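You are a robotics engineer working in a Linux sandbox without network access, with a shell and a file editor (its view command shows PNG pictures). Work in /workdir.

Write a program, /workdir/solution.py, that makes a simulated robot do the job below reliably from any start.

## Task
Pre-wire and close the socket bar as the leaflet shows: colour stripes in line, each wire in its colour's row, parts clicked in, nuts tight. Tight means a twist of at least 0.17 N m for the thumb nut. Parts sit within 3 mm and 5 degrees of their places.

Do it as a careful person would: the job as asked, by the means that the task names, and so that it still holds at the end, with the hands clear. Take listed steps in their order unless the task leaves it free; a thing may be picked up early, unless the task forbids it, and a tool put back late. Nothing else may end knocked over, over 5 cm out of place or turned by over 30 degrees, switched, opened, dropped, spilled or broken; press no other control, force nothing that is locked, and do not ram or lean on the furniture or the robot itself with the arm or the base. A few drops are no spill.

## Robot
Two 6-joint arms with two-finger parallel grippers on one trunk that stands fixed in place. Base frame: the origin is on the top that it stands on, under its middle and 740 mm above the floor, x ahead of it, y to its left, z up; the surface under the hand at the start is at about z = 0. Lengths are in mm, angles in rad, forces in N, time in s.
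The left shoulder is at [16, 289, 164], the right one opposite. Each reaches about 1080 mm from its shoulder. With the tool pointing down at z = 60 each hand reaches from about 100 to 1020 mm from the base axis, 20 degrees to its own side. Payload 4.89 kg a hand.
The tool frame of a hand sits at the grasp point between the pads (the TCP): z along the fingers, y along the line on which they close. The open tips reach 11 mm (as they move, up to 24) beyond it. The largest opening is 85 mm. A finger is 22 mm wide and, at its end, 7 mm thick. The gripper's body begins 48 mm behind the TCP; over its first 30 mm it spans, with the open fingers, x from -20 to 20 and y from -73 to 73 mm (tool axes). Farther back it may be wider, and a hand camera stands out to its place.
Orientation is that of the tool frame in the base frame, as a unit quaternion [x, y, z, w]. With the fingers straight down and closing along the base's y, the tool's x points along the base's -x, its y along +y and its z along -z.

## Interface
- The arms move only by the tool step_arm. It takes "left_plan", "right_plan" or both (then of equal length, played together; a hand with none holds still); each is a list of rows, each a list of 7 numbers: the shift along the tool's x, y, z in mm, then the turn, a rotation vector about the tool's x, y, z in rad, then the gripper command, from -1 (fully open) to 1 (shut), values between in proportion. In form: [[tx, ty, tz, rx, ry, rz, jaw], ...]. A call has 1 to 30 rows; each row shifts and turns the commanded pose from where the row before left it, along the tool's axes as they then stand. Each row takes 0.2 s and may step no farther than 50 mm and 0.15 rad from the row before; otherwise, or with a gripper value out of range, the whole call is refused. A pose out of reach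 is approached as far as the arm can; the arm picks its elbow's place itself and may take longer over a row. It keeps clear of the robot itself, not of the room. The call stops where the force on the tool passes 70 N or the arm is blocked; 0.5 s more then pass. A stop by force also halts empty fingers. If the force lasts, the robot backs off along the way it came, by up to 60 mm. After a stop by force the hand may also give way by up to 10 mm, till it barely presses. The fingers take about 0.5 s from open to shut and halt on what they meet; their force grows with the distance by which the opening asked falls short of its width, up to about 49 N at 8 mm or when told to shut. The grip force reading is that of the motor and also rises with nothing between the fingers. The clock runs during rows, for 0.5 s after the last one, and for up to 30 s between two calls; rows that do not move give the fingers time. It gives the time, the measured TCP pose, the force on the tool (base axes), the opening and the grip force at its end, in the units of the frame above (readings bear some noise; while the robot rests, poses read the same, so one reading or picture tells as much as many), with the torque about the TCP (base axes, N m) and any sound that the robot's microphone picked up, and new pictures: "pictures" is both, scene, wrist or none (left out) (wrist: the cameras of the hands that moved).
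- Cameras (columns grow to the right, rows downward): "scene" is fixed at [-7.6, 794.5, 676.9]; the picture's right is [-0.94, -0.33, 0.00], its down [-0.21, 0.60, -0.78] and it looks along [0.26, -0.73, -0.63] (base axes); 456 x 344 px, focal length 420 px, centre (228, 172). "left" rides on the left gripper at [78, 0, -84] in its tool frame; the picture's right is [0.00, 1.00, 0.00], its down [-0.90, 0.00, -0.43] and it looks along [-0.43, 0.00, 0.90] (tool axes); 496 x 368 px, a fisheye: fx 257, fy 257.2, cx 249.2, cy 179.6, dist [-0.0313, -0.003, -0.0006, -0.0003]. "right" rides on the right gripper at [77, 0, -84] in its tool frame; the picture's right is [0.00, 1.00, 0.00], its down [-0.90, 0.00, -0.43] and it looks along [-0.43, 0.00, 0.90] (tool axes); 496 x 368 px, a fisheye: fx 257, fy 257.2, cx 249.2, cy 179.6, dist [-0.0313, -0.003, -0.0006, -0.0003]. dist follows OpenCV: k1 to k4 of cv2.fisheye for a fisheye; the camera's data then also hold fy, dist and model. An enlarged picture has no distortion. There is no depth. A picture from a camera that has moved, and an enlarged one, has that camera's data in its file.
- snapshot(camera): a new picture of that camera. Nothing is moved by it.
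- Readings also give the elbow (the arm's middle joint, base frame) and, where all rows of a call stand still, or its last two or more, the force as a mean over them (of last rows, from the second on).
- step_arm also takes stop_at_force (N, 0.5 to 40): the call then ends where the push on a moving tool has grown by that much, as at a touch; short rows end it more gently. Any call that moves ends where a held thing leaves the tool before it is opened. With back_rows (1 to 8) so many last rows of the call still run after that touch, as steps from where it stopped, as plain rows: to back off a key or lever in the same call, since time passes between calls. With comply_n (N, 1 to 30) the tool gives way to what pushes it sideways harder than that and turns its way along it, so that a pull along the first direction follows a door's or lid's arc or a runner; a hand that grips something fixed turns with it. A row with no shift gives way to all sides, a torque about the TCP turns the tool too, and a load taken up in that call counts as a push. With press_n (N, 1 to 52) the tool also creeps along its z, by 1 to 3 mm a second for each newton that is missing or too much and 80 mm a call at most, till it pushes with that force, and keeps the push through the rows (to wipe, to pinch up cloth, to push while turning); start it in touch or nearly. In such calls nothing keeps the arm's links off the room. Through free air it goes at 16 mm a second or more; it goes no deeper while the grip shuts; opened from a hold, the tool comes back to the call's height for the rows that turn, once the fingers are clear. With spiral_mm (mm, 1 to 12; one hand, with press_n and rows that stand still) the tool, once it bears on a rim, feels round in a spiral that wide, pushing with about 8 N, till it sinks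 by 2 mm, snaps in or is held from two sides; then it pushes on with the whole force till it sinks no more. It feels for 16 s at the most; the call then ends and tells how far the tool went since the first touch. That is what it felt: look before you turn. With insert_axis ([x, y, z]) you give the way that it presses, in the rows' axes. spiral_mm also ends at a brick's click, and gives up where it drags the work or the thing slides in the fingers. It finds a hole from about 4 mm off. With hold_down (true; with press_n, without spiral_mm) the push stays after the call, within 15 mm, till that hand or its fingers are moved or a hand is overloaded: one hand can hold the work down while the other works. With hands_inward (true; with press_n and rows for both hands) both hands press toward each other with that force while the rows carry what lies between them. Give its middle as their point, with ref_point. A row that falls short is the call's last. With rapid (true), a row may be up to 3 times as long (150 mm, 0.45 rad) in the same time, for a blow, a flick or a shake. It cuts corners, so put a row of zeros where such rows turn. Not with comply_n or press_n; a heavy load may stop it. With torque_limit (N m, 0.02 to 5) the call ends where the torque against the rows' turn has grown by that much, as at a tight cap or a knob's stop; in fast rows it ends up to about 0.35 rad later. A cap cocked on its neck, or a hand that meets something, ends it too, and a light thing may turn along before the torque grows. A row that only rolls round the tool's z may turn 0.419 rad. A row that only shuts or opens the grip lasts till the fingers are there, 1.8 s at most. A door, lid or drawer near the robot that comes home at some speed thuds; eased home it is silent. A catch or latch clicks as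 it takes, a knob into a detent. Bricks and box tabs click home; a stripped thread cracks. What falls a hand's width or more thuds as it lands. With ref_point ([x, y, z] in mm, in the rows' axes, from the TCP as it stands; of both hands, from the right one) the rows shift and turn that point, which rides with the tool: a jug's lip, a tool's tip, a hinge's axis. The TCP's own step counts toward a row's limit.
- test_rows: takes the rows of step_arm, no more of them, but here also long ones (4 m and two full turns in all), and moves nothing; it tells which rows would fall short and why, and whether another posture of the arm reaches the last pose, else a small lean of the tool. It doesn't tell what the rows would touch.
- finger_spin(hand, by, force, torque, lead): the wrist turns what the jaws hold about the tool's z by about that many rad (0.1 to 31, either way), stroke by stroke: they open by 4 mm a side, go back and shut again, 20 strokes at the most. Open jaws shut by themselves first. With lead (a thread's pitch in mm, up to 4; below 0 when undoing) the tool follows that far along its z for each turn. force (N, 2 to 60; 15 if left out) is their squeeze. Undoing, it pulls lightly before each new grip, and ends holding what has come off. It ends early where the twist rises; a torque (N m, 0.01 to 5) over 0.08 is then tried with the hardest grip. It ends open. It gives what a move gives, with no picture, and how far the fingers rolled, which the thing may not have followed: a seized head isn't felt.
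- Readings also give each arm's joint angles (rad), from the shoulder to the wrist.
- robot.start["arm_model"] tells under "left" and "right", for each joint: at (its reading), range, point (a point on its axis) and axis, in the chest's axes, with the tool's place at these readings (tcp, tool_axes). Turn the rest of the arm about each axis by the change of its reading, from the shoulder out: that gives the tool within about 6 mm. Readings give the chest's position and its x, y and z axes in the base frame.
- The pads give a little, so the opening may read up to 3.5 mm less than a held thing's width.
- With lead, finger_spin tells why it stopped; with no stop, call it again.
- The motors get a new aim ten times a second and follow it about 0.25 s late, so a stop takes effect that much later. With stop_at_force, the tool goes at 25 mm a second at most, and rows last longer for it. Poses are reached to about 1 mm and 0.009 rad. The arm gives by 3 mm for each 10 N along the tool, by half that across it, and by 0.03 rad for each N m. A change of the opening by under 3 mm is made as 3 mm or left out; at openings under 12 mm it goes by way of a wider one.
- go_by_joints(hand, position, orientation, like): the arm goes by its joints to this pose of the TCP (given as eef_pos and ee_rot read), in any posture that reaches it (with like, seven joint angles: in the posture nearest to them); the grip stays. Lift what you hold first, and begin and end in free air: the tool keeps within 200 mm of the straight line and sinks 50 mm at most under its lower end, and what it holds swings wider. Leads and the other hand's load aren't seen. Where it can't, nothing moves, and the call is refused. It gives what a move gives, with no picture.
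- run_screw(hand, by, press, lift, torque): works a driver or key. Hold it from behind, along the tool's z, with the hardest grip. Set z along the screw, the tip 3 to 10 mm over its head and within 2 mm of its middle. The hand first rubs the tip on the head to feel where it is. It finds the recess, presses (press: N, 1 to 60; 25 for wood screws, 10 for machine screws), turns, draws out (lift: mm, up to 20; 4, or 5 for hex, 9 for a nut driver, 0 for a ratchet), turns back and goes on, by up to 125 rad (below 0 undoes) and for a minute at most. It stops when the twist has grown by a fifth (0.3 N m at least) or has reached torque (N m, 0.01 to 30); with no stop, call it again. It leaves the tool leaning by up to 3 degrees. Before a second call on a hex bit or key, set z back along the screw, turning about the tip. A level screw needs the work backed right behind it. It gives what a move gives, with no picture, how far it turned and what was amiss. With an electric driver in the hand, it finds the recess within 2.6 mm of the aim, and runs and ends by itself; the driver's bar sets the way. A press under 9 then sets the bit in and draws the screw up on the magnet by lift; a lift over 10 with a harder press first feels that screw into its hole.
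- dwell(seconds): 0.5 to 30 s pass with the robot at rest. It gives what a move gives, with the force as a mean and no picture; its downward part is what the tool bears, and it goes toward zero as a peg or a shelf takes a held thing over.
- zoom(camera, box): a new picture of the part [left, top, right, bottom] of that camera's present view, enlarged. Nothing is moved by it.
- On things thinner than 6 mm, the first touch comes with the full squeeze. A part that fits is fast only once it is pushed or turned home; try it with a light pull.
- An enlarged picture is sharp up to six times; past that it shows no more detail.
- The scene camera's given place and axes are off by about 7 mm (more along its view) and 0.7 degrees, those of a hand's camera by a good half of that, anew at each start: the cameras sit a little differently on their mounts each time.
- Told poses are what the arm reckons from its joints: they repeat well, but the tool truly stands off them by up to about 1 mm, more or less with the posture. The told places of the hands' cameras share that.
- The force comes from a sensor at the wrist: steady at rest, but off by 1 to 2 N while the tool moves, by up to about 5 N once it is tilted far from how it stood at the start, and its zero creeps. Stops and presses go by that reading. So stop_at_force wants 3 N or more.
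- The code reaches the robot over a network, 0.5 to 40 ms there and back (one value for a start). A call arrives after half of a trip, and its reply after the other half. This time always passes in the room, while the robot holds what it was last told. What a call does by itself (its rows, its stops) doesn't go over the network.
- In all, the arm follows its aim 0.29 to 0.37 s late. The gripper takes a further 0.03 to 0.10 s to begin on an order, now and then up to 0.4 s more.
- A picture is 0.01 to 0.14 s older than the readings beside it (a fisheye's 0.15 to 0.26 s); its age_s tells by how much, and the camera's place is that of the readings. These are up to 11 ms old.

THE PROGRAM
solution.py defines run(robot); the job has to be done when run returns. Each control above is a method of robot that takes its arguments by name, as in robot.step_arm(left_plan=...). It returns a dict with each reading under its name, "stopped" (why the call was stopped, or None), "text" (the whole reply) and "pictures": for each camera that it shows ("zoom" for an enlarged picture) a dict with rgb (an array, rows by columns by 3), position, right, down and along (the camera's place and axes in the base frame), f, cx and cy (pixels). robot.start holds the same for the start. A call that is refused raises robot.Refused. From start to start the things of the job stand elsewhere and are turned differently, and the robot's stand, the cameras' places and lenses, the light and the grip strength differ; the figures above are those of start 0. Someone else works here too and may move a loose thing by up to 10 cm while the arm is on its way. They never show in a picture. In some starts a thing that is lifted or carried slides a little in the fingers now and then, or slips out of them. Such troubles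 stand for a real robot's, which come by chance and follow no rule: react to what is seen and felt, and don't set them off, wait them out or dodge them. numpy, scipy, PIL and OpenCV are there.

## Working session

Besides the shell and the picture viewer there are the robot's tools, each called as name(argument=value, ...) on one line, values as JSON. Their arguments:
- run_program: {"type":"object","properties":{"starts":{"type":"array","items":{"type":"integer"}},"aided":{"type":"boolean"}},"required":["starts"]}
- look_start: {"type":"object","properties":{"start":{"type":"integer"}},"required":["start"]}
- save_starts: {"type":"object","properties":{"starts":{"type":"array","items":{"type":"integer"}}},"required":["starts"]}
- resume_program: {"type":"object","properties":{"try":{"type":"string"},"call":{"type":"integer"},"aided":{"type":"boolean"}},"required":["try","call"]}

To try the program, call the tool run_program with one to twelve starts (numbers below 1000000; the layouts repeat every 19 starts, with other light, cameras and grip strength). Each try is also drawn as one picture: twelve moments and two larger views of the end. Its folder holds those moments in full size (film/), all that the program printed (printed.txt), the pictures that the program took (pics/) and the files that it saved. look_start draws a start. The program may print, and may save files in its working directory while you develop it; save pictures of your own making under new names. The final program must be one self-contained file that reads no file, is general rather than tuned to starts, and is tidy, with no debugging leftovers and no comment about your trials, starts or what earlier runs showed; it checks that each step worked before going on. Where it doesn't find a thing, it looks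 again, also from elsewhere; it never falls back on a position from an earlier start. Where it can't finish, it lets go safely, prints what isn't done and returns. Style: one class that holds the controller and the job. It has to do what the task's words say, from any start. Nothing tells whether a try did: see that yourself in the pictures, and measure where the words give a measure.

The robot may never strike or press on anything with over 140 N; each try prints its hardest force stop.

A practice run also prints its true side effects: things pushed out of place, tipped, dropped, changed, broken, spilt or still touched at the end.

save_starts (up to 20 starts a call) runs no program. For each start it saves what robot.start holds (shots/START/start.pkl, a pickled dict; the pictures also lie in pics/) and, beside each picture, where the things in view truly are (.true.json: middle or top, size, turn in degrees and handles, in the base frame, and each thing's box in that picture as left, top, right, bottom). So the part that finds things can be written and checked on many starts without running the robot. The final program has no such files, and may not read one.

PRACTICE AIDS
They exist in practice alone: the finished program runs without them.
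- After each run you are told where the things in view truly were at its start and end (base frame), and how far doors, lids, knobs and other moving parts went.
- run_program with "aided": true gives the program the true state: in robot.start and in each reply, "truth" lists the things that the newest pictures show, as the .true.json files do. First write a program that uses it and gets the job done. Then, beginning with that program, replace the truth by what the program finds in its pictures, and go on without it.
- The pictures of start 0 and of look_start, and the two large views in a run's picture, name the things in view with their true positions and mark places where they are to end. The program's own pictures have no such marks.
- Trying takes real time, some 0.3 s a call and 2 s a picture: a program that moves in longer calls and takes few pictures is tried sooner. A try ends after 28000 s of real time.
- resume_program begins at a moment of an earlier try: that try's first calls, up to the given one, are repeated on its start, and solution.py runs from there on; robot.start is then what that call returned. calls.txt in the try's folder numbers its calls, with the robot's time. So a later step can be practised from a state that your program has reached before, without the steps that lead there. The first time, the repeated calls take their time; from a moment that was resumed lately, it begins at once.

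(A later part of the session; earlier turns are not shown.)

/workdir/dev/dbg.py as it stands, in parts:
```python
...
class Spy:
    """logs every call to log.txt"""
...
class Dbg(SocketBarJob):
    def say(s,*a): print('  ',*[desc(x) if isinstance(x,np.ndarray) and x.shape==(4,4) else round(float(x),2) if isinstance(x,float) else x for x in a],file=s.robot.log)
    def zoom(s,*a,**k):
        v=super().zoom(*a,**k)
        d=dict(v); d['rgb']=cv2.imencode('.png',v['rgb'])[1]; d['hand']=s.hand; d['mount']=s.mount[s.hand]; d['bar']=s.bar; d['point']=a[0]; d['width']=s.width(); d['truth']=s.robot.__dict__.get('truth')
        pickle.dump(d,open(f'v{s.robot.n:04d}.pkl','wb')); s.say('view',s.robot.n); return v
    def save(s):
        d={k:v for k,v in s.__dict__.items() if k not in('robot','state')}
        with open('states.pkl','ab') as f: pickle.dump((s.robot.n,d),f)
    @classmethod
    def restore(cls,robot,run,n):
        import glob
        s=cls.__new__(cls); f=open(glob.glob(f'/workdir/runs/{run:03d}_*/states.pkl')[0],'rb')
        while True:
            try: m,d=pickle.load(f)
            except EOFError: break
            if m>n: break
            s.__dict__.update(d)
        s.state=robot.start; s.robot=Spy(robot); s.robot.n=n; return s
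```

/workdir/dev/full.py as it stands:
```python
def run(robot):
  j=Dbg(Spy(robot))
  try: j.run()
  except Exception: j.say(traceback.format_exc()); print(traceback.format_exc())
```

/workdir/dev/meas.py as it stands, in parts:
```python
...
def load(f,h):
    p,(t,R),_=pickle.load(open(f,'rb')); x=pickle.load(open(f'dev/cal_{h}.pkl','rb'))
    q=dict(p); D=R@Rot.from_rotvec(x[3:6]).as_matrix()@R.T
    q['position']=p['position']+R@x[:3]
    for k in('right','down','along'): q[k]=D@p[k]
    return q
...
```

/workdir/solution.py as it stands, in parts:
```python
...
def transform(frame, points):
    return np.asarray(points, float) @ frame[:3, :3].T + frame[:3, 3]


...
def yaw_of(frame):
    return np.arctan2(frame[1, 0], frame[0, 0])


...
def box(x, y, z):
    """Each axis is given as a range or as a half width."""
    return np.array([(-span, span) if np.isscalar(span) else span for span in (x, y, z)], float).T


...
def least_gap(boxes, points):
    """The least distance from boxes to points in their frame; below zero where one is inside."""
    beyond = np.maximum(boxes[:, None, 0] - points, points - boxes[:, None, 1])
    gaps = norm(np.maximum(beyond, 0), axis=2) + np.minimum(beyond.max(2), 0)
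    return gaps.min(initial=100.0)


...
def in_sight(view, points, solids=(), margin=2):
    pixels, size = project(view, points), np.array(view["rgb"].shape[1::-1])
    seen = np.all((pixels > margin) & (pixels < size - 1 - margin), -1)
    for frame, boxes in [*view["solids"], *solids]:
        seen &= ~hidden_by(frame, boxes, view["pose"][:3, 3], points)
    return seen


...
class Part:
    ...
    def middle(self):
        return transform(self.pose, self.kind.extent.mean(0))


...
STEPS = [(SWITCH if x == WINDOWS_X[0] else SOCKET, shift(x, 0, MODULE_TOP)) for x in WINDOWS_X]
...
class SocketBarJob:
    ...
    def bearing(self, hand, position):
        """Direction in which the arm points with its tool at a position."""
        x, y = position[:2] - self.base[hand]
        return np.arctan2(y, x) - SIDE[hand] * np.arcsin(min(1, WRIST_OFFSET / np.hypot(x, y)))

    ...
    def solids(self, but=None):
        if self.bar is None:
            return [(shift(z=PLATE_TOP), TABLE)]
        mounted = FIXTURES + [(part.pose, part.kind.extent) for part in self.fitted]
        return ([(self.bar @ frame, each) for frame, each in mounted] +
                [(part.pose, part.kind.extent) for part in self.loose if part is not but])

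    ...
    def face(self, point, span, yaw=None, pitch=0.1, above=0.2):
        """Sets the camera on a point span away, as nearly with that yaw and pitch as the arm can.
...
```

```bash
cd /workdir && cat src/e_plan.py src/f_job.py; cat dev/lg.sh dev/sv.py dev/vis.py
```

```text
    # ------------------------------------------------------------ planning

    def free_spot(self, but=None):
        """The point of the mat, in the bar's frame, that has the most room around it."""
        solids = [(inv(frame) @ self.bar, each[None]) for frame, each in self.solids(but)[2:]]

        def merit(point):
            room = min(least_gap(each, transform(frame, [point])) for frame, each in solids)
            return room - 0.05 * abs(transform(self.bar, point)[1])

        return max(product(range(-320, 340, 20), range(-140, 40, 20), [MAT_TOP]), key=merit)

    def grip_costs(self, kind, place, obstacles):
        """How awkward each pair of hand and grip is that can hold a part at a pose."""
        costs = {}
        for index, grip in enumerate(kind.grips):
            tool = place @ grip.tool
            lean = np.pi - tilt_of(tool)
            if lean > 0.95:
                continue
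            gap = obstacles.gap(tool, gripper_boxes(grip.width + FINGER_ROOM, grip.width))
            for hand in HANDS if gap > 0.3 else ():
                spare = min(self.spare_reach(hand, shift(z=z) @ tool) for z in (0, PICK_HOVER))
                if spare > -15:
                    costs[hand, index] = (grip.cost / 2 + 5 * lean + 0.5 * max(0, 4 - gap) +
                                          0.1 * max(0, 15 - spare) + 0.1 * self.twist(hand, tool) +
                                          0.7 * (hand != self.hand))
        return costs

    def within_reach(self, *tools):
        path, here = [], self.aim[self.hand]
        for tool in tools:
            above = shift(z=PICK_HOVER) @ tool
            path += self.route(here, above, 140)[::2] + [above, tool]
            here = above
        plan = {f"{self.hand}_plan": self.rows(path, 400, 1.5)[:30]}
        return "fall short" not in self.robot.test_rows(**plan)["text"]

    def plan(self, part, seat):
        """The grip and the goal, in the bar's frame, of a part's next move, and whether that is the
        last one. Where no grip suits both ends, the part goes by way of the mat. Brings the hand out.
        """
        kind, obstacles = part.kind, Obstacles(self.solids(part))
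        here = self.grip_costs(kind, part.pose, obstacles)
        seats = [seat @ upright((0, 0, 0), 2 * np.pi * i / kind.turns) for i in range(kind.turns)]
        goals = [(goal, self.grip_costs(kind, self.bar @ goal, obstacles)) for goal in seats]
        stages = []
        for stops in range(3):
            moves = [(here[key] + cost, key, goal) for goal, costs in goals for key, cost in costs.items()
                     if key in here]
            for cost, (hand, index), goal in sorted(moves, key=lambda move: move[0])[:12]:
                grip = kind.grips[index]
                self.take_over(hand)
                if self.within_reach(part.pose @ grip.tool, self.bar @ goal @ grip.tool):
                    self.say('plan', kind.name, hand, 'stops', stops, 'cost', cost, 'w', grip.width, 'lean', np.pi - tilt_of(part.pose @ grip.tool), np.pi - tilt_of(goal @ grip.tool), grip.tool[:3, 3], goal)
                    return grip, goal, stops == 0
            if kind.shape.colour:
                break
            if not stages:
                spot = self.free_spot(part)
                places = [kind.resting(spot, yaw, rest) for rest in kind.rests for yaw in np.arange(8) * np.pi / 4]
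                stages = [(place, self.grip_costs(kind, self.bar @ place, obstacles)) for place in places]
            onward = [min((costs[key] + cost for _, after in goals for key, cost in after.items() if key in costs),
                          default=None) for _, costs in stages]
            goals = [(place, {key: cost + rest for key, cost in costs.items()})
                     for (place, costs), rest in zip(stages, onward) if rest is not None]
        return None

    # ------------------------------------------------------------ handling

    def pick(self, part, grip, side_view):
        kind = part.kind
        self.travel(shift(z=PICK_HOVER) @ part.pose @ grip.tool, opening=grip.width + FINGER_ROOM)
        self.locate(part, [self.close_up(kind, part.pose, 3), side_view])
        tool = part.pose @ grip.tool
        self.move(shift(z=30) @ tool)
        if self.move(tool, step=5, rest=1, stop_at_force=10):
            raise Retry(f"a finger met something beside the {kind.name}")
        slip = inv(self.tool()) @ tool
        self.move(opening=0)
        if abs(self.width() - grip.width) > 2.5:
            raise Retry(f"the {kind.name} is not between the fingers")
        self.loose.remove(part)
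        in_hand = pose(slip[:3, 3] * (1, 0, 1), rotvec_of(slip) * (0, 1, 0)) @ inv(grip.tool)
        self.held, self.grip = Part(kind, in_hand), grip
        out = part.pose[:3, 2] if kind.shape.colour else np.array([0, 0, 1])
        self.move(shift(*(15 * out)) @ self.aim[self.hand], step=8)

    def release(self):
        """Takes the load off, lets go and draws back; returns the pose at which the part was left."""
        self.move(self.tool())
        part = Part(self.held.kind, self.tool() @ self.held.pose)
        self.held = None
        self.move(opening=self.grip.width + FINGER_ROOM)
        self.move(shift(z=PICK_HOVER) @ self.aim[self.hand], step=20, rest=1)
        return part

    def set_down(self, place):
        self.travel(shift(z=30) @ self.bar @ place @ inv(self.held.pose))
        self.sight_held()
        goal = self.bar @ place @ inv(self.held.pose)
        self.move(shift(z=6) @ goal, step=10)
        self.move(shift(z=-10) @ goal, step=1, stop_at_force=3)
        self.loose.append(self.release())

    def line_up(self, seat):
        """Brings the held part over its seat, sights both, and returns the tool's pose at the seat."""
        kind = self.held.kind
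        aside = shift(y=-80 if kind is COVER else 0)
        self.travel(shift(z=kind.hover) @ self.bar @ aside @ seat @ inv(self.held.pose))
        self.sight_bar(seat, kind.surround, frame_edges=kind in (SWITCH, SOCKET))
        self.sight_held()
        return self.bar @ seat @ inv(self.held.pose)

    def lower(self, seat):
        """Feeds the held part in as far as it goes lightly; returns the tool's pose at the seat."""
        kind = self.held.kind
        for nudge in ((0, 0), (0, 0), (0.8, 0), (-0.8, 0), (0, 0.8), (0, -0.8)):
            goal = shift(*nudge) @ self.line_up(seat)
            self.move(shift(z=kind.hover) @ goal, shift(z=kind.entry) @ goal, step=12, rest=1)
            lag = (goal - self.tool())[:2, 3]
            self.move(shift(*(0.7 * lag), -1) @ goal, step=1.5 + kind.entry / 30, stop_at_force=11)
            height = (self.tool() - goal)[2, 3]
            self.say('lowered', height, 'lag', lag, 'off', (self.tool() - goal)[:2, 3])
            if height < kind.home:
                return goal
            self.move(shift(z=kind.hover) @ goal, step=15)
        raise Failed(f"the {kind.name} does not go in")

    def push(self, goal, forces):
        """Pushes down past goal, harder each time, till something clicks."""
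        for force in forces:
            if not self.clicked:
                self.move(shift(z=-force / STIFFNESS) @ goal, step=2)

    def press_home(self, kind, seat):
        """Presses a part that stands in its seat home with the finger tips."""
        opening = 9 if kind is BUSH else 0
        top = transform(self.bar @ seat, (0, 0, kind.extent[1, 2] + tip_reach(opening)))
        tool = pointing_down(top, heading_of(self.tool()))
        self.move(shift(z=35) @ tool, opening=opening, rest=3)
        self.move(shift(z=5) @ tool, step=8)
        self.push(tool, (25, 40, 55))
        self.move(shift(z=40) @ tool, step=15, rest=1)

    def tighten(self, seat, height):
        """Spins down the nut whose top stands so high over its seat."""
        nut = shift(z=height) @ self.bar @ seat
        tool = pointing_down(transform(nut, (0, 0, tip_reach(25) - 8.5)), self.bearing(self.hand, nut[:3, 3]))
        self.travel(shift(z=30) @ tool, opening=36)
        self.move(tool, step=8, rest=1)
        for _ in range(6):
            self.state = self.robot.finger_spin(hand=self.hand, by=31, force=15, torque=NUT_TORQUE, lead=1.0)
            self.aim[self.hand] = self.tool()
            if "torque" in str(self.state["stopped"]):
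                self.move(shift(z=PICK_HOVER) @ self.tool(), step=15, rest=1)
                return
        raise Failed("a thumb nut does not get tight")

    def insert(self, seat):
        kind = self.held.kind
        self.clicked = False
        goal = self.lower(seat)
        if kind.clicks:
            self.push(goal, (20, 30, 42))
        height = (inv(self.bar @ seat) @ self.release().pose)[2, 3]
        self.say('released', height, 'clicked', self.clicked)
        if kind.clicks and not self.clicked:
            self.press_home(kind, seat)
            if not self.clicked:
                raise Failed(f"the {kind.name} does not click in")
        if kind is NUT:
            self.tighten(seat, height)
        found = refine([self.close_up(kind, self.bar @ seat)], kind, self.bar @ seat, 2.0)
        self.say('check', inv(self.bar @ seat) @ found.pose, found.share)

    # ------------------------------------------------------------ the job

    def choose(self, kind):
        """The loose part of a kind that lies farthest from the bar; looks again if none is known."""
        for hand in (self.hand, OTHER[self.hand], None):
            parts = [part for part in self.loose if part.kind is kind]
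            if parts:
                return max(parts, key=lambda part: distance(part.pose, self.bar))
            if hand:
                self.take_over(hand)
                self.survey()
        raise Failed(f"no {kind.name} is in sight")

    def install(self, kind, seat):
        for _ in range(10):
            try:
                part = self.choose(kind)
                move = self.plan(part, seat)
                view = self.inspect(part, move and heading_of(part.pose @ move[0].tool))
                move = self.plan(part, seat)
                if move is None:
                    raise Failed(f"the {kind.name} can't be gripped where it lies")
                grip, goal, last = move
                if view["hand"] != self.hand:
                    continue
                self.pick(part, grip, view)
                if last:
                    self.insert(goal)
                    self.fitted.append(Part(kind, seat))
                    return
                self.set_down(goal)
            except Retry as reason:
                print(f"Trying again: {reason}.")
                self.say('RETRY', reason)
                self.back_off()
        raise Failed(f"the {kind.name} was not fitted in ten attempts")

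    def back_off(self):
        """Frees the hand and lifts it."""
        if self.held:
            self.move(shift(z=60) @ self.tool(), step=15)
            self.set_down(self.held.kind.resting(self.free_spot(), 0, (0, 0, 0)))
        else:
            self.move(opening=min(85, max(self.width(), self.opening[self.hand] - FINGER_ROOM) + FINGER_ROOM))
            self.move(shift(z=60) @ self.tool(), step=20)

    def prepare(self):
        self.hand = "left"
        self.swing(0.1)
        self.hand = None
        self.take_over("left")
        self.find_bar()
        self.calibrate()
        self.take_over("right")
        self.calibrate()
        self.survey()

    def run(self):
        try:
            if self.bar is None:
                self.prepare()
            for kind, seat in STEPS[len(self.fitted):]:
                self.save()
                self.say('=====', len(self.fitted), kind.name)
                self.install(kind, seat)
            print("The socket bar is assembled.")
        except (Failed, Retry, self.robot.Refused) as reason:
            print(f"Stopped: {reason}. Not fitted:", ", ".join(kind.name for kind, _ in STEPS[len(self.fitted):]))
            self.say('STOPPED', reason)
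            self.back_off()
        self.swing(-0.1 * SIDE[self.hand])
#!/bin/bash
# lg.sh RUN[.START] : short log without plain moves
r=${1%%.*}; s=${1#*.}; [ "$s" = "$1" ] && s='*'
for f in /workdir/runs/$(printf %03d $r)_start$s/log.txt; do echo "## $f"; grep -v "^   view" $f | awk '!/^#/ || /heard|left the|reach|passed|block|test|fing/' | cut -c1-${2:-170}; done
import sys; sys.path.insert(0,'dev')
from vis import *
import glob
def rd(run):
    a=str(run).split('.'); return sorted(glob.glob(f'runs/{int(a[0]):03d}_start'+(a[1] if len(a)>1 else '*')))[0]
def L(run,n):
    d=rd(run)
    v=pickle.load(open(f'{d}/v{int(n):04d}.pkl','rb')); v['rgb']=cv2.imdecode(v['rgb'],1); return v
def nums(run): return sorted(int(f[-8:-4]) for f in glob.glob(rd(run)+'/v[0-9]*.pkl'))
def lab(v,t):
    im=v['rgb'][:,:,::-1].copy() if isinstance(v,dict) else v; cv2.putText(im,str(t),(4,22),0,.8,(255,0,255),2); return im
if __name__=='__main__':
    run,cols,scale=sys.argv[1],int(sys.argv[2]),float(sys.argv[3]); ns=[]
    for a in sys.argv[4:] or ['0-9999']:
        lo,hi=(a.split('-')*2)[:2]; ns+=[n for n in nums(run) if int(lo)<=n<=int(hi)]
    sheet([lab(L(run,n),n) for n in ns],cols=cols,scale=scale)
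def gridded(v,plane,half,cell=.08,tick=5):
    im,g=rectify(v,plane,half,cell); im=im[::-1,:,::-1].astype(np.uint8).copy(); H=im.shape[0]
    for x in np.arange(-(half[0]//tick)*tick,half[0]+.1,tick):
        for y in np.arange(-(half[1]//tick)*tick,half[1]+.1,tick):
            cv2.drawMarker(im,(int(round((x+half[0])/cell)),H-1-int(round((y+half[1])/cell))),(255,0,255) if x or y else (0,255,255),0,7)
    return im
import sys,pickle; sys.path.insert(0,'dev'); sys.path.insert(0,'src')
exec(open("src/a_geom.py").read()); exec(open("src/b_parts.py").read())
from sheet import sheet
np.set_printoptions(precision=2,suppress=True,linewidth=170)
def oldview(f,h):
    import meas
    q=meas.load(f,h); q['pose']=camera_pose(q); q['cx']+=.5; q['cy']+=.5; return q
def draw(v,outline,T,s=2,col=(255,0,255),im=None):
    if im is None: im=cv2.resize(v['rgb'][:,:,::-1],None,fx=s,fy=s,interpolation=cv2.INTER_CUBIC)
    for u in project(v,outline_points(v,outline,T)[0]):
        if np.all(np.abs(u)<5000): cv2.circle(im,(int((u[0]+.5)*s),int((u[1]+.5)*s)),1,col,-1)
    return im
def desc(T): return f"{T[:3,3]} yaw {np.degrees(yaw_of(T)):.2f} tilt {np.degrees(tilt_of(T)):.2f}"
```

```bash
cd /workdir && dev/lg.sh 26 200; ls runs | tail -5; ls runs/026*/
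```

```text
## /workdir/runs/026_start0/log.txt
   cal left 7 [-3.97  7.01  5.11  0.27  0.15  0.03] 0.08 [299.83 -29.96  21.07] r[0. 0.] yaw 90.17
   cal right 7 [-0.94 -1.67 -2.22  0.25  0.26  0.23] 0.12 [300.43 -30.17  20.67] r[0. 0.] yaw 89.86
   wire green link [-309.64   17.72  -14.59] r[-3.25  0.08] yaw 0.15 0.62
   wire green link [-254.97   18.68  -13.16] r[-1.3   0.04] yaw -0.01 0.65
   wire green link [-201.     19.21  -13.59] r[0.53 0.06] yaw -0.16 0.59
   wire red link [-307.98   63.48  -10.51] r[-2.97  0.01] yaw -0.16 0.64
   wire red link [-253.83   63.76   -9.08] r[-2.38  0.01] yaw -0.19 0.73
   wire red link [-199.72   63.96   -5.31] r[-2.43  0.01] yaw 0.05 0.75
   wire red tail [-300.34   62.09  -20.71] r[-4.   -1.45] yaw -0.02 0.71
   wire red tail [-203.12   63.06  -12.62] r[-3.6  -6.43] yaw 0.48 0.62
   wire red tail [-253.88   62.88  -12.54] r[-3.53 -4.17] yaw 0.34 0.62
   wire red tail [-354.18   63.49  -16.  ] r[-3.37  5.35] yaw -0.21 0.62
   wire blue link [-255.3   -26.62  -13.12] r[-1.77 -0.01] yaw -0.71 0.78
   wire blue link [-201.2   -26.05  -12.5 ] r[-0.93 -0.  ] yaw -0.68 0.82
   wire blue link [-309.69  -26.79  -13.99] r[-1.41  0.02] yaw -1.11 0.76
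   wire blue tail [-352.36  -26.9   -14.31] r[-3.01  2.76] yaw -0.07 0.94
   noted back cover [468.58  19.16  48.2 ] r[0. 0.] yaw 92.91 0.98
   noted socket module [199.24  77.55  32.17] r[0. 0.] yaw -84.48 1.0
   noted socket module [324.23 247.57  32.17] r[0. 0.] yaw 139.07 1.0
   noted switch module [215.66 266.16  32.17] r[0. 0.] yaw -157.26 1.0
   noted socket module [207.91 385.48  32.17] r[0. 0.] yaw 32.64 1.0
   noted thumb nut [ 430.06 -360.78   23.17] r[0. 0.] yaw -73.97 1.0
   noted thumb nut [ 391.59 -103.45   23.17] r[0. 0.] yaw 155.03 1.0
   noted thumb nut [518.53 -62.53  23.17] r[0. 0.] yaw -176.78 1.0
   noted cable bush [386.1  163.39  21.17] r[0. 0.] yaw 158.94 1.0
   Traceback (most recent call last):
  File "solution.py", line 1243, in run
    try: j.run()
         ~~~~~^^
  File "solution.py", line 1185, in run
    self.save()
    ~~~~~~~~~^^
  File "solution.py", line 1230, in save
    with open('states.pkl','ab') as f: pickle.dump((s.robot.n,d),f)
                                       ~~~~~~~~~~~^^^^^^^^^^^^^^^^^
_pickle.PicklingError: Can't pickle <class '<run_path>.Part'>: import of module '<run_path>' failed

025_start31
025_start32
025_start34
025_start35
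026_start0
calls.txt
film
film.png
log.txt
pics
printed.txt
solution.py
states.pkl
v0005.pkl
v0007.pkl
v0009.pkl
v0011.pkl
v0013.pkl
v0015.pkl
v0017.pkl
v0019.pkl
v0024.pkl
v0026.pkl
v0028.pkl
v0030.pkl
v0032.pkl
v0034.pkl
v0036.pkl
v0039.pkl
v0041.pkl
v0043.pkl
v0045.pkl
v0047.pkl
v0049.pkl
v0051.pkl
```

```bash
cd /workdir && python3 dev/sv.py 26 2 1.0 49-51 && python3 - <<'E'
import json,glob
for f in glob.glob('shots/0/*.true.json')+glob.glob('shots/0/pics/*scene*.true.json'):
    print(f)
    d=json.load(open(f))
    print(json.dumps(d)[:3000])
E
```

```text
shots/0/pics/000_scene.true.json
{"time_s": 0.0, "things": [{"name": "back cover", "centre": [469.0, 19.0, 28.0], "size": [272.0, 58.0, 41.0], "yaw": -87.0, "tilt": 0, "foot_top_z": [8.0, 49.0], "box": [123, 114, 187, 189]}, {"name": "switch module", "centre": [216.0, 264.0, 21.0], "size": [45.0, 45.0, 26.0], "yaw": 23.0, "tilt": 0, "foot_top_z": [8.0, 34.0], "box": [203, 230, 226, 255]}, {"name": "socket module", "centre": [199.0, 77.0, 21.0], "size": [45.0, 45.0, 26.0], "yaw": 88.0, "tilt": 0, "foot_top_z": [8.0, 34.0], "box": [238, 176, 262, 199]}, {"name": "socket module", "centre": [324.0, 246.0, 21.0], "size": [45.0, 45.0, 26.0], "yaw": -41.0, "tilt": 0, "foot_top_z": [8.0, 34.0], "box": [156, 210, 185, 238]}, {"name": "socket module", "centre": [206.0, 388.0, 13.0], "size": [45.0, 45.0, 26.0], "yaw": -147.0, "tilt": 0, "foot_top_z": [0.0, 26.0], "box": [181, 279, 210, 312]}, {"name": "green link wire", "centre": [280.0, -232.0, 24.0], "size": [29.0, 4.0, 31.0], "yaw": -90.0, "tilt": 0, "foot_top_z": [8.0, 39.0]}, {"name": "green link wire", "centre": [280.0, -286.0, 24.0], "size": [29.0, 4.0, 31.0], "yaw": -90.0, "tilt": 0, "foot_top_z": [8.0, 39.0]}, {"name": "green link wire", "centre": [280.0, -340.0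, 24.0], "size": [29.0, 4.0, 31.0], "yaw": -90.0, "tilt": 0, "foot_top_z": [8.0, 39.0]}, {"name": "blue link wire", "centre": [325.0, -232.0, 24.0], "size": [29.0, 4.0, 31.0], "yaw": -90.0, "tilt": 0, "foot_top_z": [8.0, 39.0]}, {"name": "blue link wire", "centre": [325.0, -286.0, 24.0], "size": [29.0, 4.0, 31.0], "yaw": -90.0, "tilt": 0, "foot_top_z": [8.0, 39.0]}, {"name": "blue link wire", "centre": [325.0, -340.0, 24.0], "size": [29.0, 4.0, 31.0], "yaw": -90.0, "tilt": 0, "foot_top_z": [8.0, 39.0]}, {"name": "red link wire", "centre": [235.0, -232.0, 24.0], "size": [29.0, 4.0, 31.0], "yaw": -90.0, "tilt": 0, "foot_top_z": [8.0, 39.0]}, {"name": "red link wire", "centre": [235.0, -286.0, 24.0], "size": [29.0, 4.0, 31.0], "yaw": -90.0, "tilt": 0, "foot_top_z": [8.0, 39.0]}, {"name": "red link wire", "centre": [235.0, -340.0, 24.0], "size": [29.0, 4.0, 31.0], "yaw": -90.0, "tilt": 0, "foot_top_z": [8.0, 39.0]}, {"name": "red tail wire", "centre": [233.0, -380.0, 45.0], "size": [4.0, 4.0, 75.0], "yaw": -90.0, "tilt": 4, "foot_top_z": [8.0, 83.0]}, {"name": "green tail wire", "centre": [278.0, -380.0, 45.0], "size": [4.0, 4.0, 75.0], "yaw": -90.0, "tilt": 4, "foot_top_z": [8.0, 83.0]}]}
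```

View /workdir/dev/a.png

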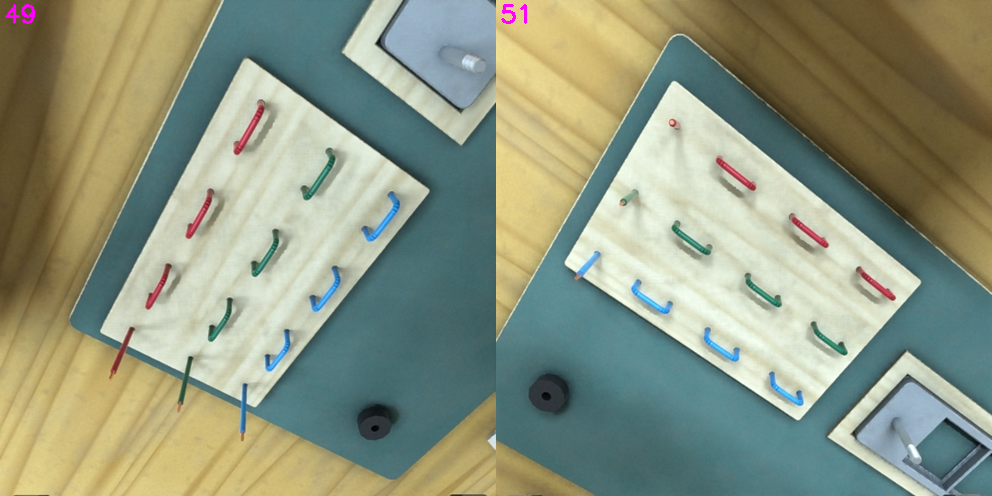

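```bash
cd /workdir && python3 dev/sv.py 26 3 0.9 39-47 && cat runs/026_start0/log.txt | sed -n 1,200p | grep -v "^   " | tail -22 | cut -c1-150; cat dev/x.py
```

```text
#21 59s step l [-58.1, 190.4, 348.8] y-86.0 t0.3 F[0.5, -0.3, -0.3] o85.2 g0.1  
#22 64s step r [292.2, -309.2, 349.4] y-6.0 t0.3 F[0.1, 0.0, 0.4] o85.2 g0.0  
#23 68s step r [254.2, 75.6, 189.6] y-1.5 t0.1 F[-0.1, -0.7, -0.7] o85.2 g0.1  
#25 72s step r [355.2, 17.3, 125.5] y15.7 t28.6 F[-1.4, 1.3, 1.3] o85.2 g0.1  
#27 76s step r [281.2, 47.6, 127.3] y55.9 t8.6 F[0.6, -1.0, 0.5] o85.2 g0.0  
#29 80s step r [389.2, 108.7, 212.7] y90.3 t25.7 F[0.1, 0.2, 0.6] o85.2 g0.0  
#31 84s step r [317.5, 48.7, 127.4] y124.5 t8.7 F[0.5, 0.0, 0.7] o85.2 g0.2  
#33 88s step r [243.5, 18.1, 124.9] y164.7 t28.7 F[0.7, -1.6, 0.3] o85.2 g0.1  
#35 92s step r [325.2, 9.1, 145.6] y-166.9 t5.8 F[0.4, -0.6, -0.2] o85.2 g0.1  
#37 98s step r [384.7, -282.4, 333.0] y5.6 t11.1 F[-0.8, 0.0, 0.3] o85.2 g0.1  
#38 100s step r [387.0, -292.8, 339.3] y-0.5 t11.3 F[0.1, 0.0, -0.1] o85.2 g0.0  
#40 103s step r [382.5, -102.6, 339.1] y27.6 t11.5 F[-0.5, 0.2, 0.4] o85.2 g0.0  
#42 106s step r [376.0, 77.9, 338.2] y44.5 t11.5 F[1.1, 0.1, 0.5] o85.2 g0.1  
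#44 108s step r [351.5, 226.5, 340.9] y55.0 t5.8 F[0.4, -0.2, 0.2] o85.2 g0.0  
#46 111s step r [319.7, 321.1, 336.8] y61.1 t5.7 F[0.6, -0.1, 0.1] o85.2 g0.0  
#48 116s step r [252.1, -259.1, 271.9] y-58.1 t11.6 F[0.7, -1.1, 0.9] o85.2 g0.1  
#50 120s step r [278.6, -303.4, 277.6] y36.3 t0.3 F[-0.3, -0.2, 0.3] o85.2 g0.1  
  File "solution.py", line 1243, in run
  File "solution.py", line 1185, in run
  File "solution.py", line 1230, in save
_pickle.PicklingError: Can't pickle <class '<run_path>.Part'>: import of module '<run_path>' failed

import sys; sys.path.insert(0,'dev')
from sv import *
import time
for r in sys.argv[1:]:
    V=[L(r,n) for n in (nums(r)[-4:] if r!='24' else [41,43,45,47])]; bar=V[0]['bar']; t=time.time()
    loose=[]; out=[]
    for finder in (find_cover,find_modules,find_black_parts):
        for i,v in enumerate(V):
            for p in finder(v,shift(*v['point'][:2],bar[2,3]+MAT_TOP),270):
                solids=[(bar@f,b[None]) for f,b in (FIXTURES[4],FIXTURES[-1])]+[(q.pose,q.kind.extent[None]+box(2,2,2)) for q in loose]
                if p.middle[0]>125 and in_sight(v,p.middle[None],solids)[0]:
                    loose.append(p); out.append(f"{p.kind.name[:3] if p.kind is not SWITCH else 'SW'}{p.middle.round().astype(int)[:2]} {np.degrees(yaw_of(p.pose)):.0f} v{i};")
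    print(r,f'{time.time()-t:.1f}s',*out)
```

View /workdir/dev/a.png

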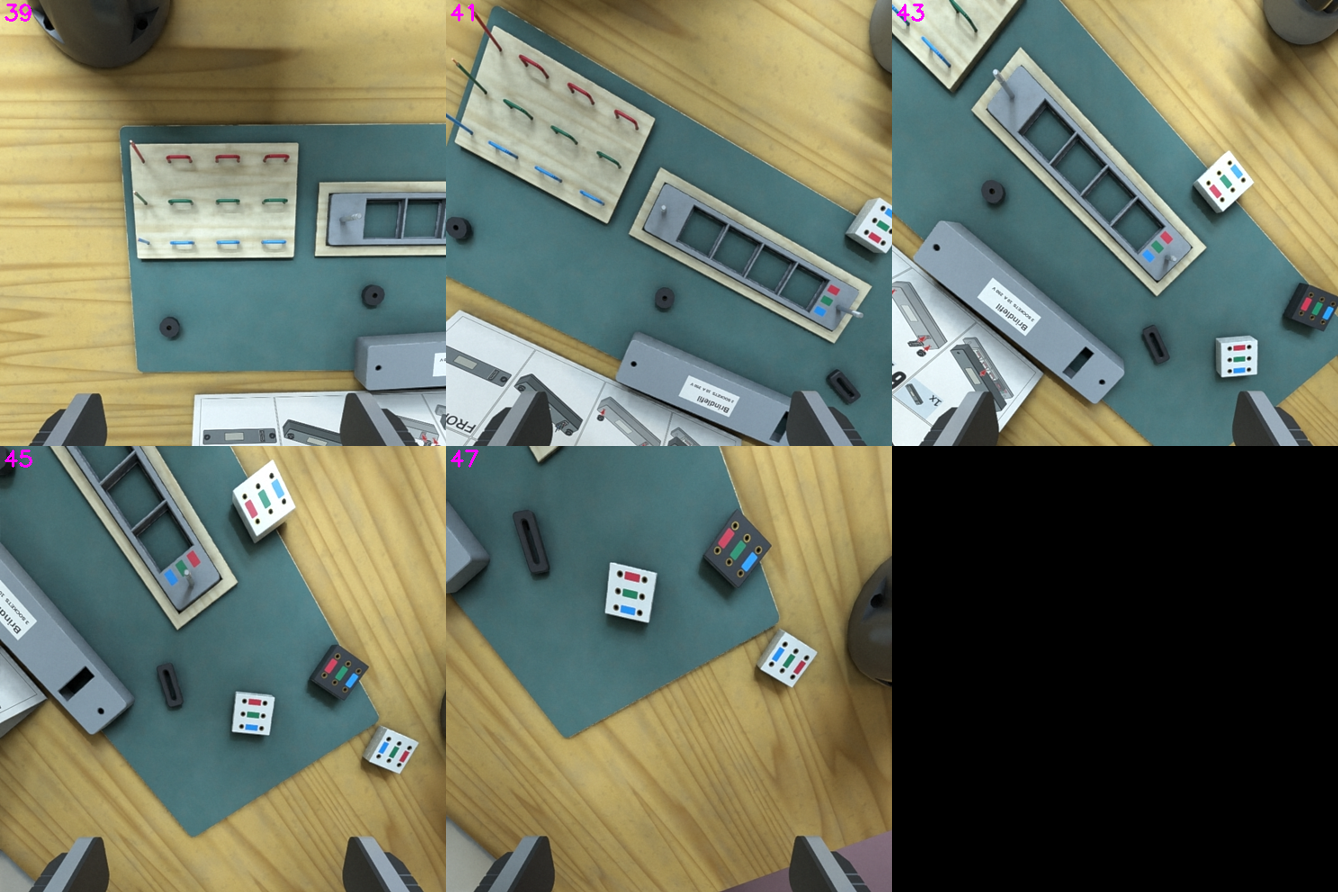

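```bash
cd /workdir && python3 - <<'E'
import re
p='dev/dbg.py'; s=open(p).read()
a=s.index("    def save(s):")
s=s[:a]+'''    def save(s):
        d={k:v for k,v in s.__dict__.items() if k not in('robot','state','loose','fitted','held','grip')}
        d['loose']=[(p.kind.name,p.pose) for p in s.loose]; d['fitted']=[(p.kind.name,p.pose) for p in s.fitted]
        with open('states.pkl','ab') as f: pickle.dump((s.robot.n,d),f)
        s.say('SAVED at call',s.robot.n)
    @classmethod
    def restore(cls,robot,run,n):
        import glob
        a=str(run).split('.')
        s=cls(robot) if 0 else cls.__new__(cls); f=open(glob.glob(f'/workdir/runs/{int(a[0]):03d}_start'+(a[1] if len(a)>1 else '*')+'/states.pkl')[0],'rb')
        while True:
            try: m,d=pickle.load(f)
            except EOFError: break
            if m>n: break
            s.__dict__.update(d); at=m
        assert at==n,(at,n)
        K={k.name:k for k,_ in STEPS}
        s.loose=[Part(K[k],T) for k,T in s.loose]; s.fitted=[Part(K[k],T) for k,T in s.fitted]; s.held=s.grip=None
        s.state=robot.start; s.robot=Spy(robot); s.robot.n=n; return s
'''
open(p,'w').write(s)
open('mk','w').write('''#!/bin/bash
# mk full [LIMIT] | mk res RUN CALL [LIMIT] | mk tN
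cd /workdir
case $1 in
 full) mkr="Dbg(Spy(robot))"; lim=${2:-99};;
 res) mkr="Dbg.restore(robot,'$2',$3)"; lim=${4:-99};;
 *) cat src/[a-y]_*.py dev/dbg.py dev/$1.py > solution.py; python3 -c "import ast;ast.parse(open('solution.py').read())"; exit;;
esac
cat src/[a-y]_*.py dev/dbg.py > solution.py
cat >> solution.py <<E
def run(robot):
  j=$mkr; del STEPS[$lim:]
  try: j.run()
  except Exception: j.say(traceback.format_exc()); print(traceback.format_exc())
E
python3 -c "import ast;ast.parse(open('solution.py').read())"
''')
p='src/d_look.py'; s=open(p).read()
s=s.replace('''                known = [(frame, each[None] + box(2, 2, 2)) for frame, each in self.solids()[4:]]
                if part.middle[0] > 125 and in_sight(view, part.middle[None], known).all():
''','''                known = [(frame, each[None]) for frame, each in self.solids()[4:]]
                room = min(least_gap(each, transform(inv(frame), [part.middle])) for frame, each in known)
                if room > 8 and part.middle[0] > 125 and in_sight(view, part.middle[None], known).all():
''')
s=s.replace('''            for turn in (-0.7, 0.7):
                self.face(point, 330, self.bearing(self.hand, point) + turn, pitch=-0.2)
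                views.append(self.zoom(point, 125))''','''            for turn in (-2.4, 2.4):
                self.face(point, 300, yaw_of(self.bar) + turn, pitch=-0.35, above=0.1)
                views.append(self.zoom(point, 115))''')
open(p,'w').write(s)
E
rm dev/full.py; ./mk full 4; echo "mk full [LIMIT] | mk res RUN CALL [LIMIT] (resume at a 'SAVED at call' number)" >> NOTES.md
```

```text
  File "<stdin>", line 25
    open('mk','w').write('''#!/bin/bash
                         ^
SyntaxError: unterminated triple-quoted string literal (detected at line 38)
bash: syntax error near unexpected token `('
bash: `s=s.replace('''                known = [(frame, each[None] + box(2, 2, 2)) for frame, each in self.solids()[4:]]'
```

run_program(starts=[0])

```text
start 0: the program ran to its end; ended at 120 s after 51 calls; force stops 0; side effects: none; picture: runs/027_start0/film.png
truly, at the start (base frame, mm): back cover middle [469.0, 19.0, 28.0], turned -87.0 degrees; switch module middle [216.0, 264.0, 21.0], turned 23.0 degrees; socket module middle [199.0, 77.0, 21.0], turned 88.0 degrees; socket module middle [324.0, 246.0, 21.0], turned -41.0 degrees; socket module middle [206.0, 388.0, 13.0], turned -147.0 degrees; green link wire middle [280.0, -232.0, 24.0], turned -90.0 degrees; green link wire middle [280.0, -286.0, 24.0], turned -90.0 degrees; green link wire middle [280.0, -340.0, 24.0], turned -90.0 degrees; blue link wire middle [325.0, -232.0, 24.0], turned -90.0 degrees; blue link wire middle [325.0, -286.0, 24.0], turned -90.0 degrees; blue link wire middle [325.0, -340.0, 24.0], turned -90.0 degrees; red link wire middle [235.0, -232.0, 24.0], turned -90.0 degrees; red link wire middle [235.0, -286.0, 24.0], turned -90.0 degrees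; red link wire middle [235.0, -340.0, 24.0], turned -90.0 degrees; red tail wire middle [233.0, -380.0, 45.0], turned -90.0 degrees; green tail wire middle [278.0, -380.0, 45.0], turned -90.0 degrees
truly, at the end (base frame, mm): back cover middle [469.0, 19.0, 28.0], turned -87.0 degrees; switch module middle [216.0, 264.0, 21.0], turned 23.0 degrees; socket module middle [199.0, 77.0, 21.0], turned 88.0 degrees; socket module middle [324.0, 246.0, 21.0], turned -41.0 degrees; socket module middle [206.0, 388.0, 13.0], turned -147.0 degrees; green link wire middle [280.0, -232.0, 24.0], turned -90.0 degrees; green link wire middle [280.0, -286.0, 24.0], turned -90.0 degrees; green link wire middle [280.0, -340.0, 24.0], turned -90.0 degrees; blue link wire middle [325.0, -232.0, 24.0], turned -90.0 degrees; blue link wire middle [325.0, -286.0, 24.0], turned -90.0 degrees; blue link wire middle [325.0, -340.0, 24.0], turned -90.0 degrees; red link wire middle [235.0, -232.0, 24.0], turned -90.0 degrees; red link wire middle [235.0, -286.0, 24.0], turned -90.0 degrees; red link wire middle [235.0, -340.0, 24.0], turned -90.0 degrees; red tail wire middle [233.0, -380.0, 45.0], turned -90.0 degrees; green tail wire middle [278.0, -380.0, 45.0], turned -90.0 degrees
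Traceback (most recent call last):
  File "solution.py", line 1243, in run
    try: j.run()
         ~~~~~^^
  File "solution.py", line 1185, in run
    self.save()
    ~~~~~~~~~^^
  File "solution.py", line 1230, in save
    with open('states.pkl','ab') as f: pickle.dump((s.robot.n,d),f)
                                       ~~~~~~~~~~~^^^^^^^^^^^^^^^^^
_pickle.PicklingError: Can't pickle <class '<run_path>.Part'>: import of module '<run_path>' failed
```

```bash
cd /workdir && cat > mk <<'EOM'
#!/bin/bash
# mk full [LIMIT] | mk res RUN CALL [LIMIT] | mk tN
cd /workdir
case $1 in
 full) mkr="Dbg(Spy(robot))"; lim=${2:-99};;
 res) mkr="Dbg.restore(robot,'$2',$3)"; lim=${4:-99};;
 *) cat src/[a-y]_*.py dev/dbg.py dev/$1.py > solution.py; python3 -c "import ast;ast.parse(open('solution.py').read())"; exit;;
esac
cat src/[a-y]_*.py dev/dbg.py > solution.py
cat >> solution.py <<EOR
def run(robot):
  j=$mkr; del STEPS[$lim:]
  try: j.run()
  except Exception: j.say(traceback.format_exc()); print(traceback.format_exc()[-600:])
EOR
python3 -c "import ast;ast.parse(open('solution.py').read())" && echo built
EOM
cat > dev/ed.py <<'EOM'
def sub(p,a,b):
    p=p if '/' in p else 'src/'+p+'.py'; s=open(p).read()
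    assert s.count(a)==1,(p,s.count(a),a[:60])
    open(p,'w').write(s.replace(a,b))
def between(p,a,b,new):
    """replace from a up to (not including) b"""
    p=p if '/' in p else 'src/'+p+'.py'; s=open(p).read()
    assert s.count(a)==1,(p,s.count(a),a[:60])
    i=s.index(a); j=s.index(b,i+1) if b else len(s)
    open(p,'w').write(s[:i]+new+s[j:])
EOM
PYTHONPATH=dev python3 - <<'EOP'
from ed import *
between('dev/dbg.py',"    def save(s):",None,'''    def save(s):
        d={k:v for k,v in s.__dict__.items() if k not in('robot','state','loose','fitted','held','grip')}
        d['loose']=[(p.kind.name,p.pose) for p in s.loose]; d['fitted']=[(p.kind.name,p.pose) for p in s.fitted]
        with open('states.pkl','ab') as f: pickle.dump((s.robot.n,d),f)
        s.say('SAVED at call',s.robot.n)
    @classmethod
    def restore(cls,robot,run,n):
        import glob
        a=str(run).split('.')
        s=cls.__new__(cls); f=open(glob.glob(f'/workdir/runs/{int(a[0]):03d}_start'+(a[1] if len(a)>1 else '*')+'/states.pkl')[0],'rb')
        while True:
            try: m,d=pickle.load(f)
            except EOFError: break
            if m>n: break
            s.__dict__.update(d); at=m
        assert at==n,(at,n)
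        K={k.name:k for k,_ in STEPS}
        s.loose=[Part(K[k],T) for k,T in s.loose]; s.fitted=[Part(K[k],T) for k,T in s.fitted]; s.held=s.grip=None
        s.state=robot.start; s.robot=Spy(robot); s.robot.n=n; return s
''')
sub('d_look','''                known = [(frame, each[None] + box(2, 2, 2)) for frame, each in self.solids()[4:]]
                if part.middle[0] > 125 and in_sight(view, part.middle[None], known).all():
''','''                known = [(frame, each[None]) for frame, each in self.solids()[4:]]
                room = min(least_gap(each, transform(inv(frame), [part.middle])) for frame, each in known)
                if room > 8 and part.middle[0] > 125 and in_sight(view, part.middle[None], known).all():
''')
sub('d_look','''            for turn in (-0.7, 0.7):
                self.face(point, 330, self.bearing(self.hand, point) + turn, pitch=-0.2)
                views.append(self.zoom(point, 125))''','''            for turn in (-2.4, 2.4):
                self.face(point, 300, yaw_of(self.bar) + turn, pitch=-0.35, above=0.1)
                views.append(self.zoom(point, 115))''')
EOP
./mk full 4
```

```text
built
```

run_program(starts=[0])

```text
start 0: the program ran to its end; ended at 258 s after 136 calls; force stops 0; side effects: none; picture: runs/028_start0/film.png
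truly, at the start (base frame, mm): back cover middle [469.0, 19.0, 28.0], turned -87.0 degrees; switch module middle [216.0, 264.0, 21.0], turned 23.0 degrees; socket module middle [199.0, 77.0, 21.0], turned 88.0 degrees; socket module middle [324.0, 246.0, 21.0], turned -41.0 degrees; socket module middle [206.0, 388.0, 13.0], turned -147.0 degrees; green link wire middle [280.0, -232.0, 24.0], turned -90.0 degrees; green link wire middle [280.0, -286.0, 24.0], turned -90.0 degrees; green link wire middle [280.0, -340.0, 24.0], turned -90.0 degrees; blue link wire middle [325.0, -232.0, 24.0], turned -90.0 degrees; blue link wire middle [325.0, -286.0, 24.0], turned -90.0 degrees; blue link wire middle [325.0, -340.0, 24.0], turned -90.0 degrees; red link wire middle [235.0, -232.0, 24.0], turned -90.0 degrees; red link wire middle [235.0, -286.0, 24.0], turned -90.0 degrees; red link wire middle [235.0, -340.0, 24.0], turned -90.0 degrees; red tail wire middle [233.0, -380.0, 45.0], turned -90.0 degrees; green tail wire middle [278.0, -380.0, 45.0], turned -90.0 degrees
truly, at the end (base frame, mm): back cover middle [469.0, 19.0, 28.0], turned -87.0 degrees; switch module middle [299.0, 41.0, 22.0], turned -90.0 degrees; socket module middle [299.0, -103.0, 22.0], turned -90.0 degrees; socket module middle [299.0, -55.0, 22.0], turned -90.0 degrees; socket module middle [299.0, -7.0, 22.0], turned -90.0 degrees; green link wire middle [279.0, -232.0, 24.0], turned -90.0 degrees; green link wire middle [279.0, -286.0, 24.0], turned -90.0 degrees; green link wire middle [279.0, -340.0, 24.0], turned -90.0 degrees; blue link wire middle [324.0, -232.0, 24.0], turned -90.0 degrees; blue link wire middle [324.0, -286.0, 24.0], turned -90.0 degrees; blue link wire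 middle [324.0, -340.0, 24.0], turned -90.0 degrees; red link wire middle [234.0, -232.0, 24.0], turned -90.0 degrees; red link wire middle [234.0, -286.0, 24.0], turned -90.0 degrees; red link wire middle [234.0, -340.0, 24.0], turned -90.0 degrees; red tail wire middle [232.0, -380.0, 45.0], turned -90.0 degrees; green tail wire middle [277.0, -380.0, 45.0], turned -90.0 degrees
The socket bar is assembled.
```

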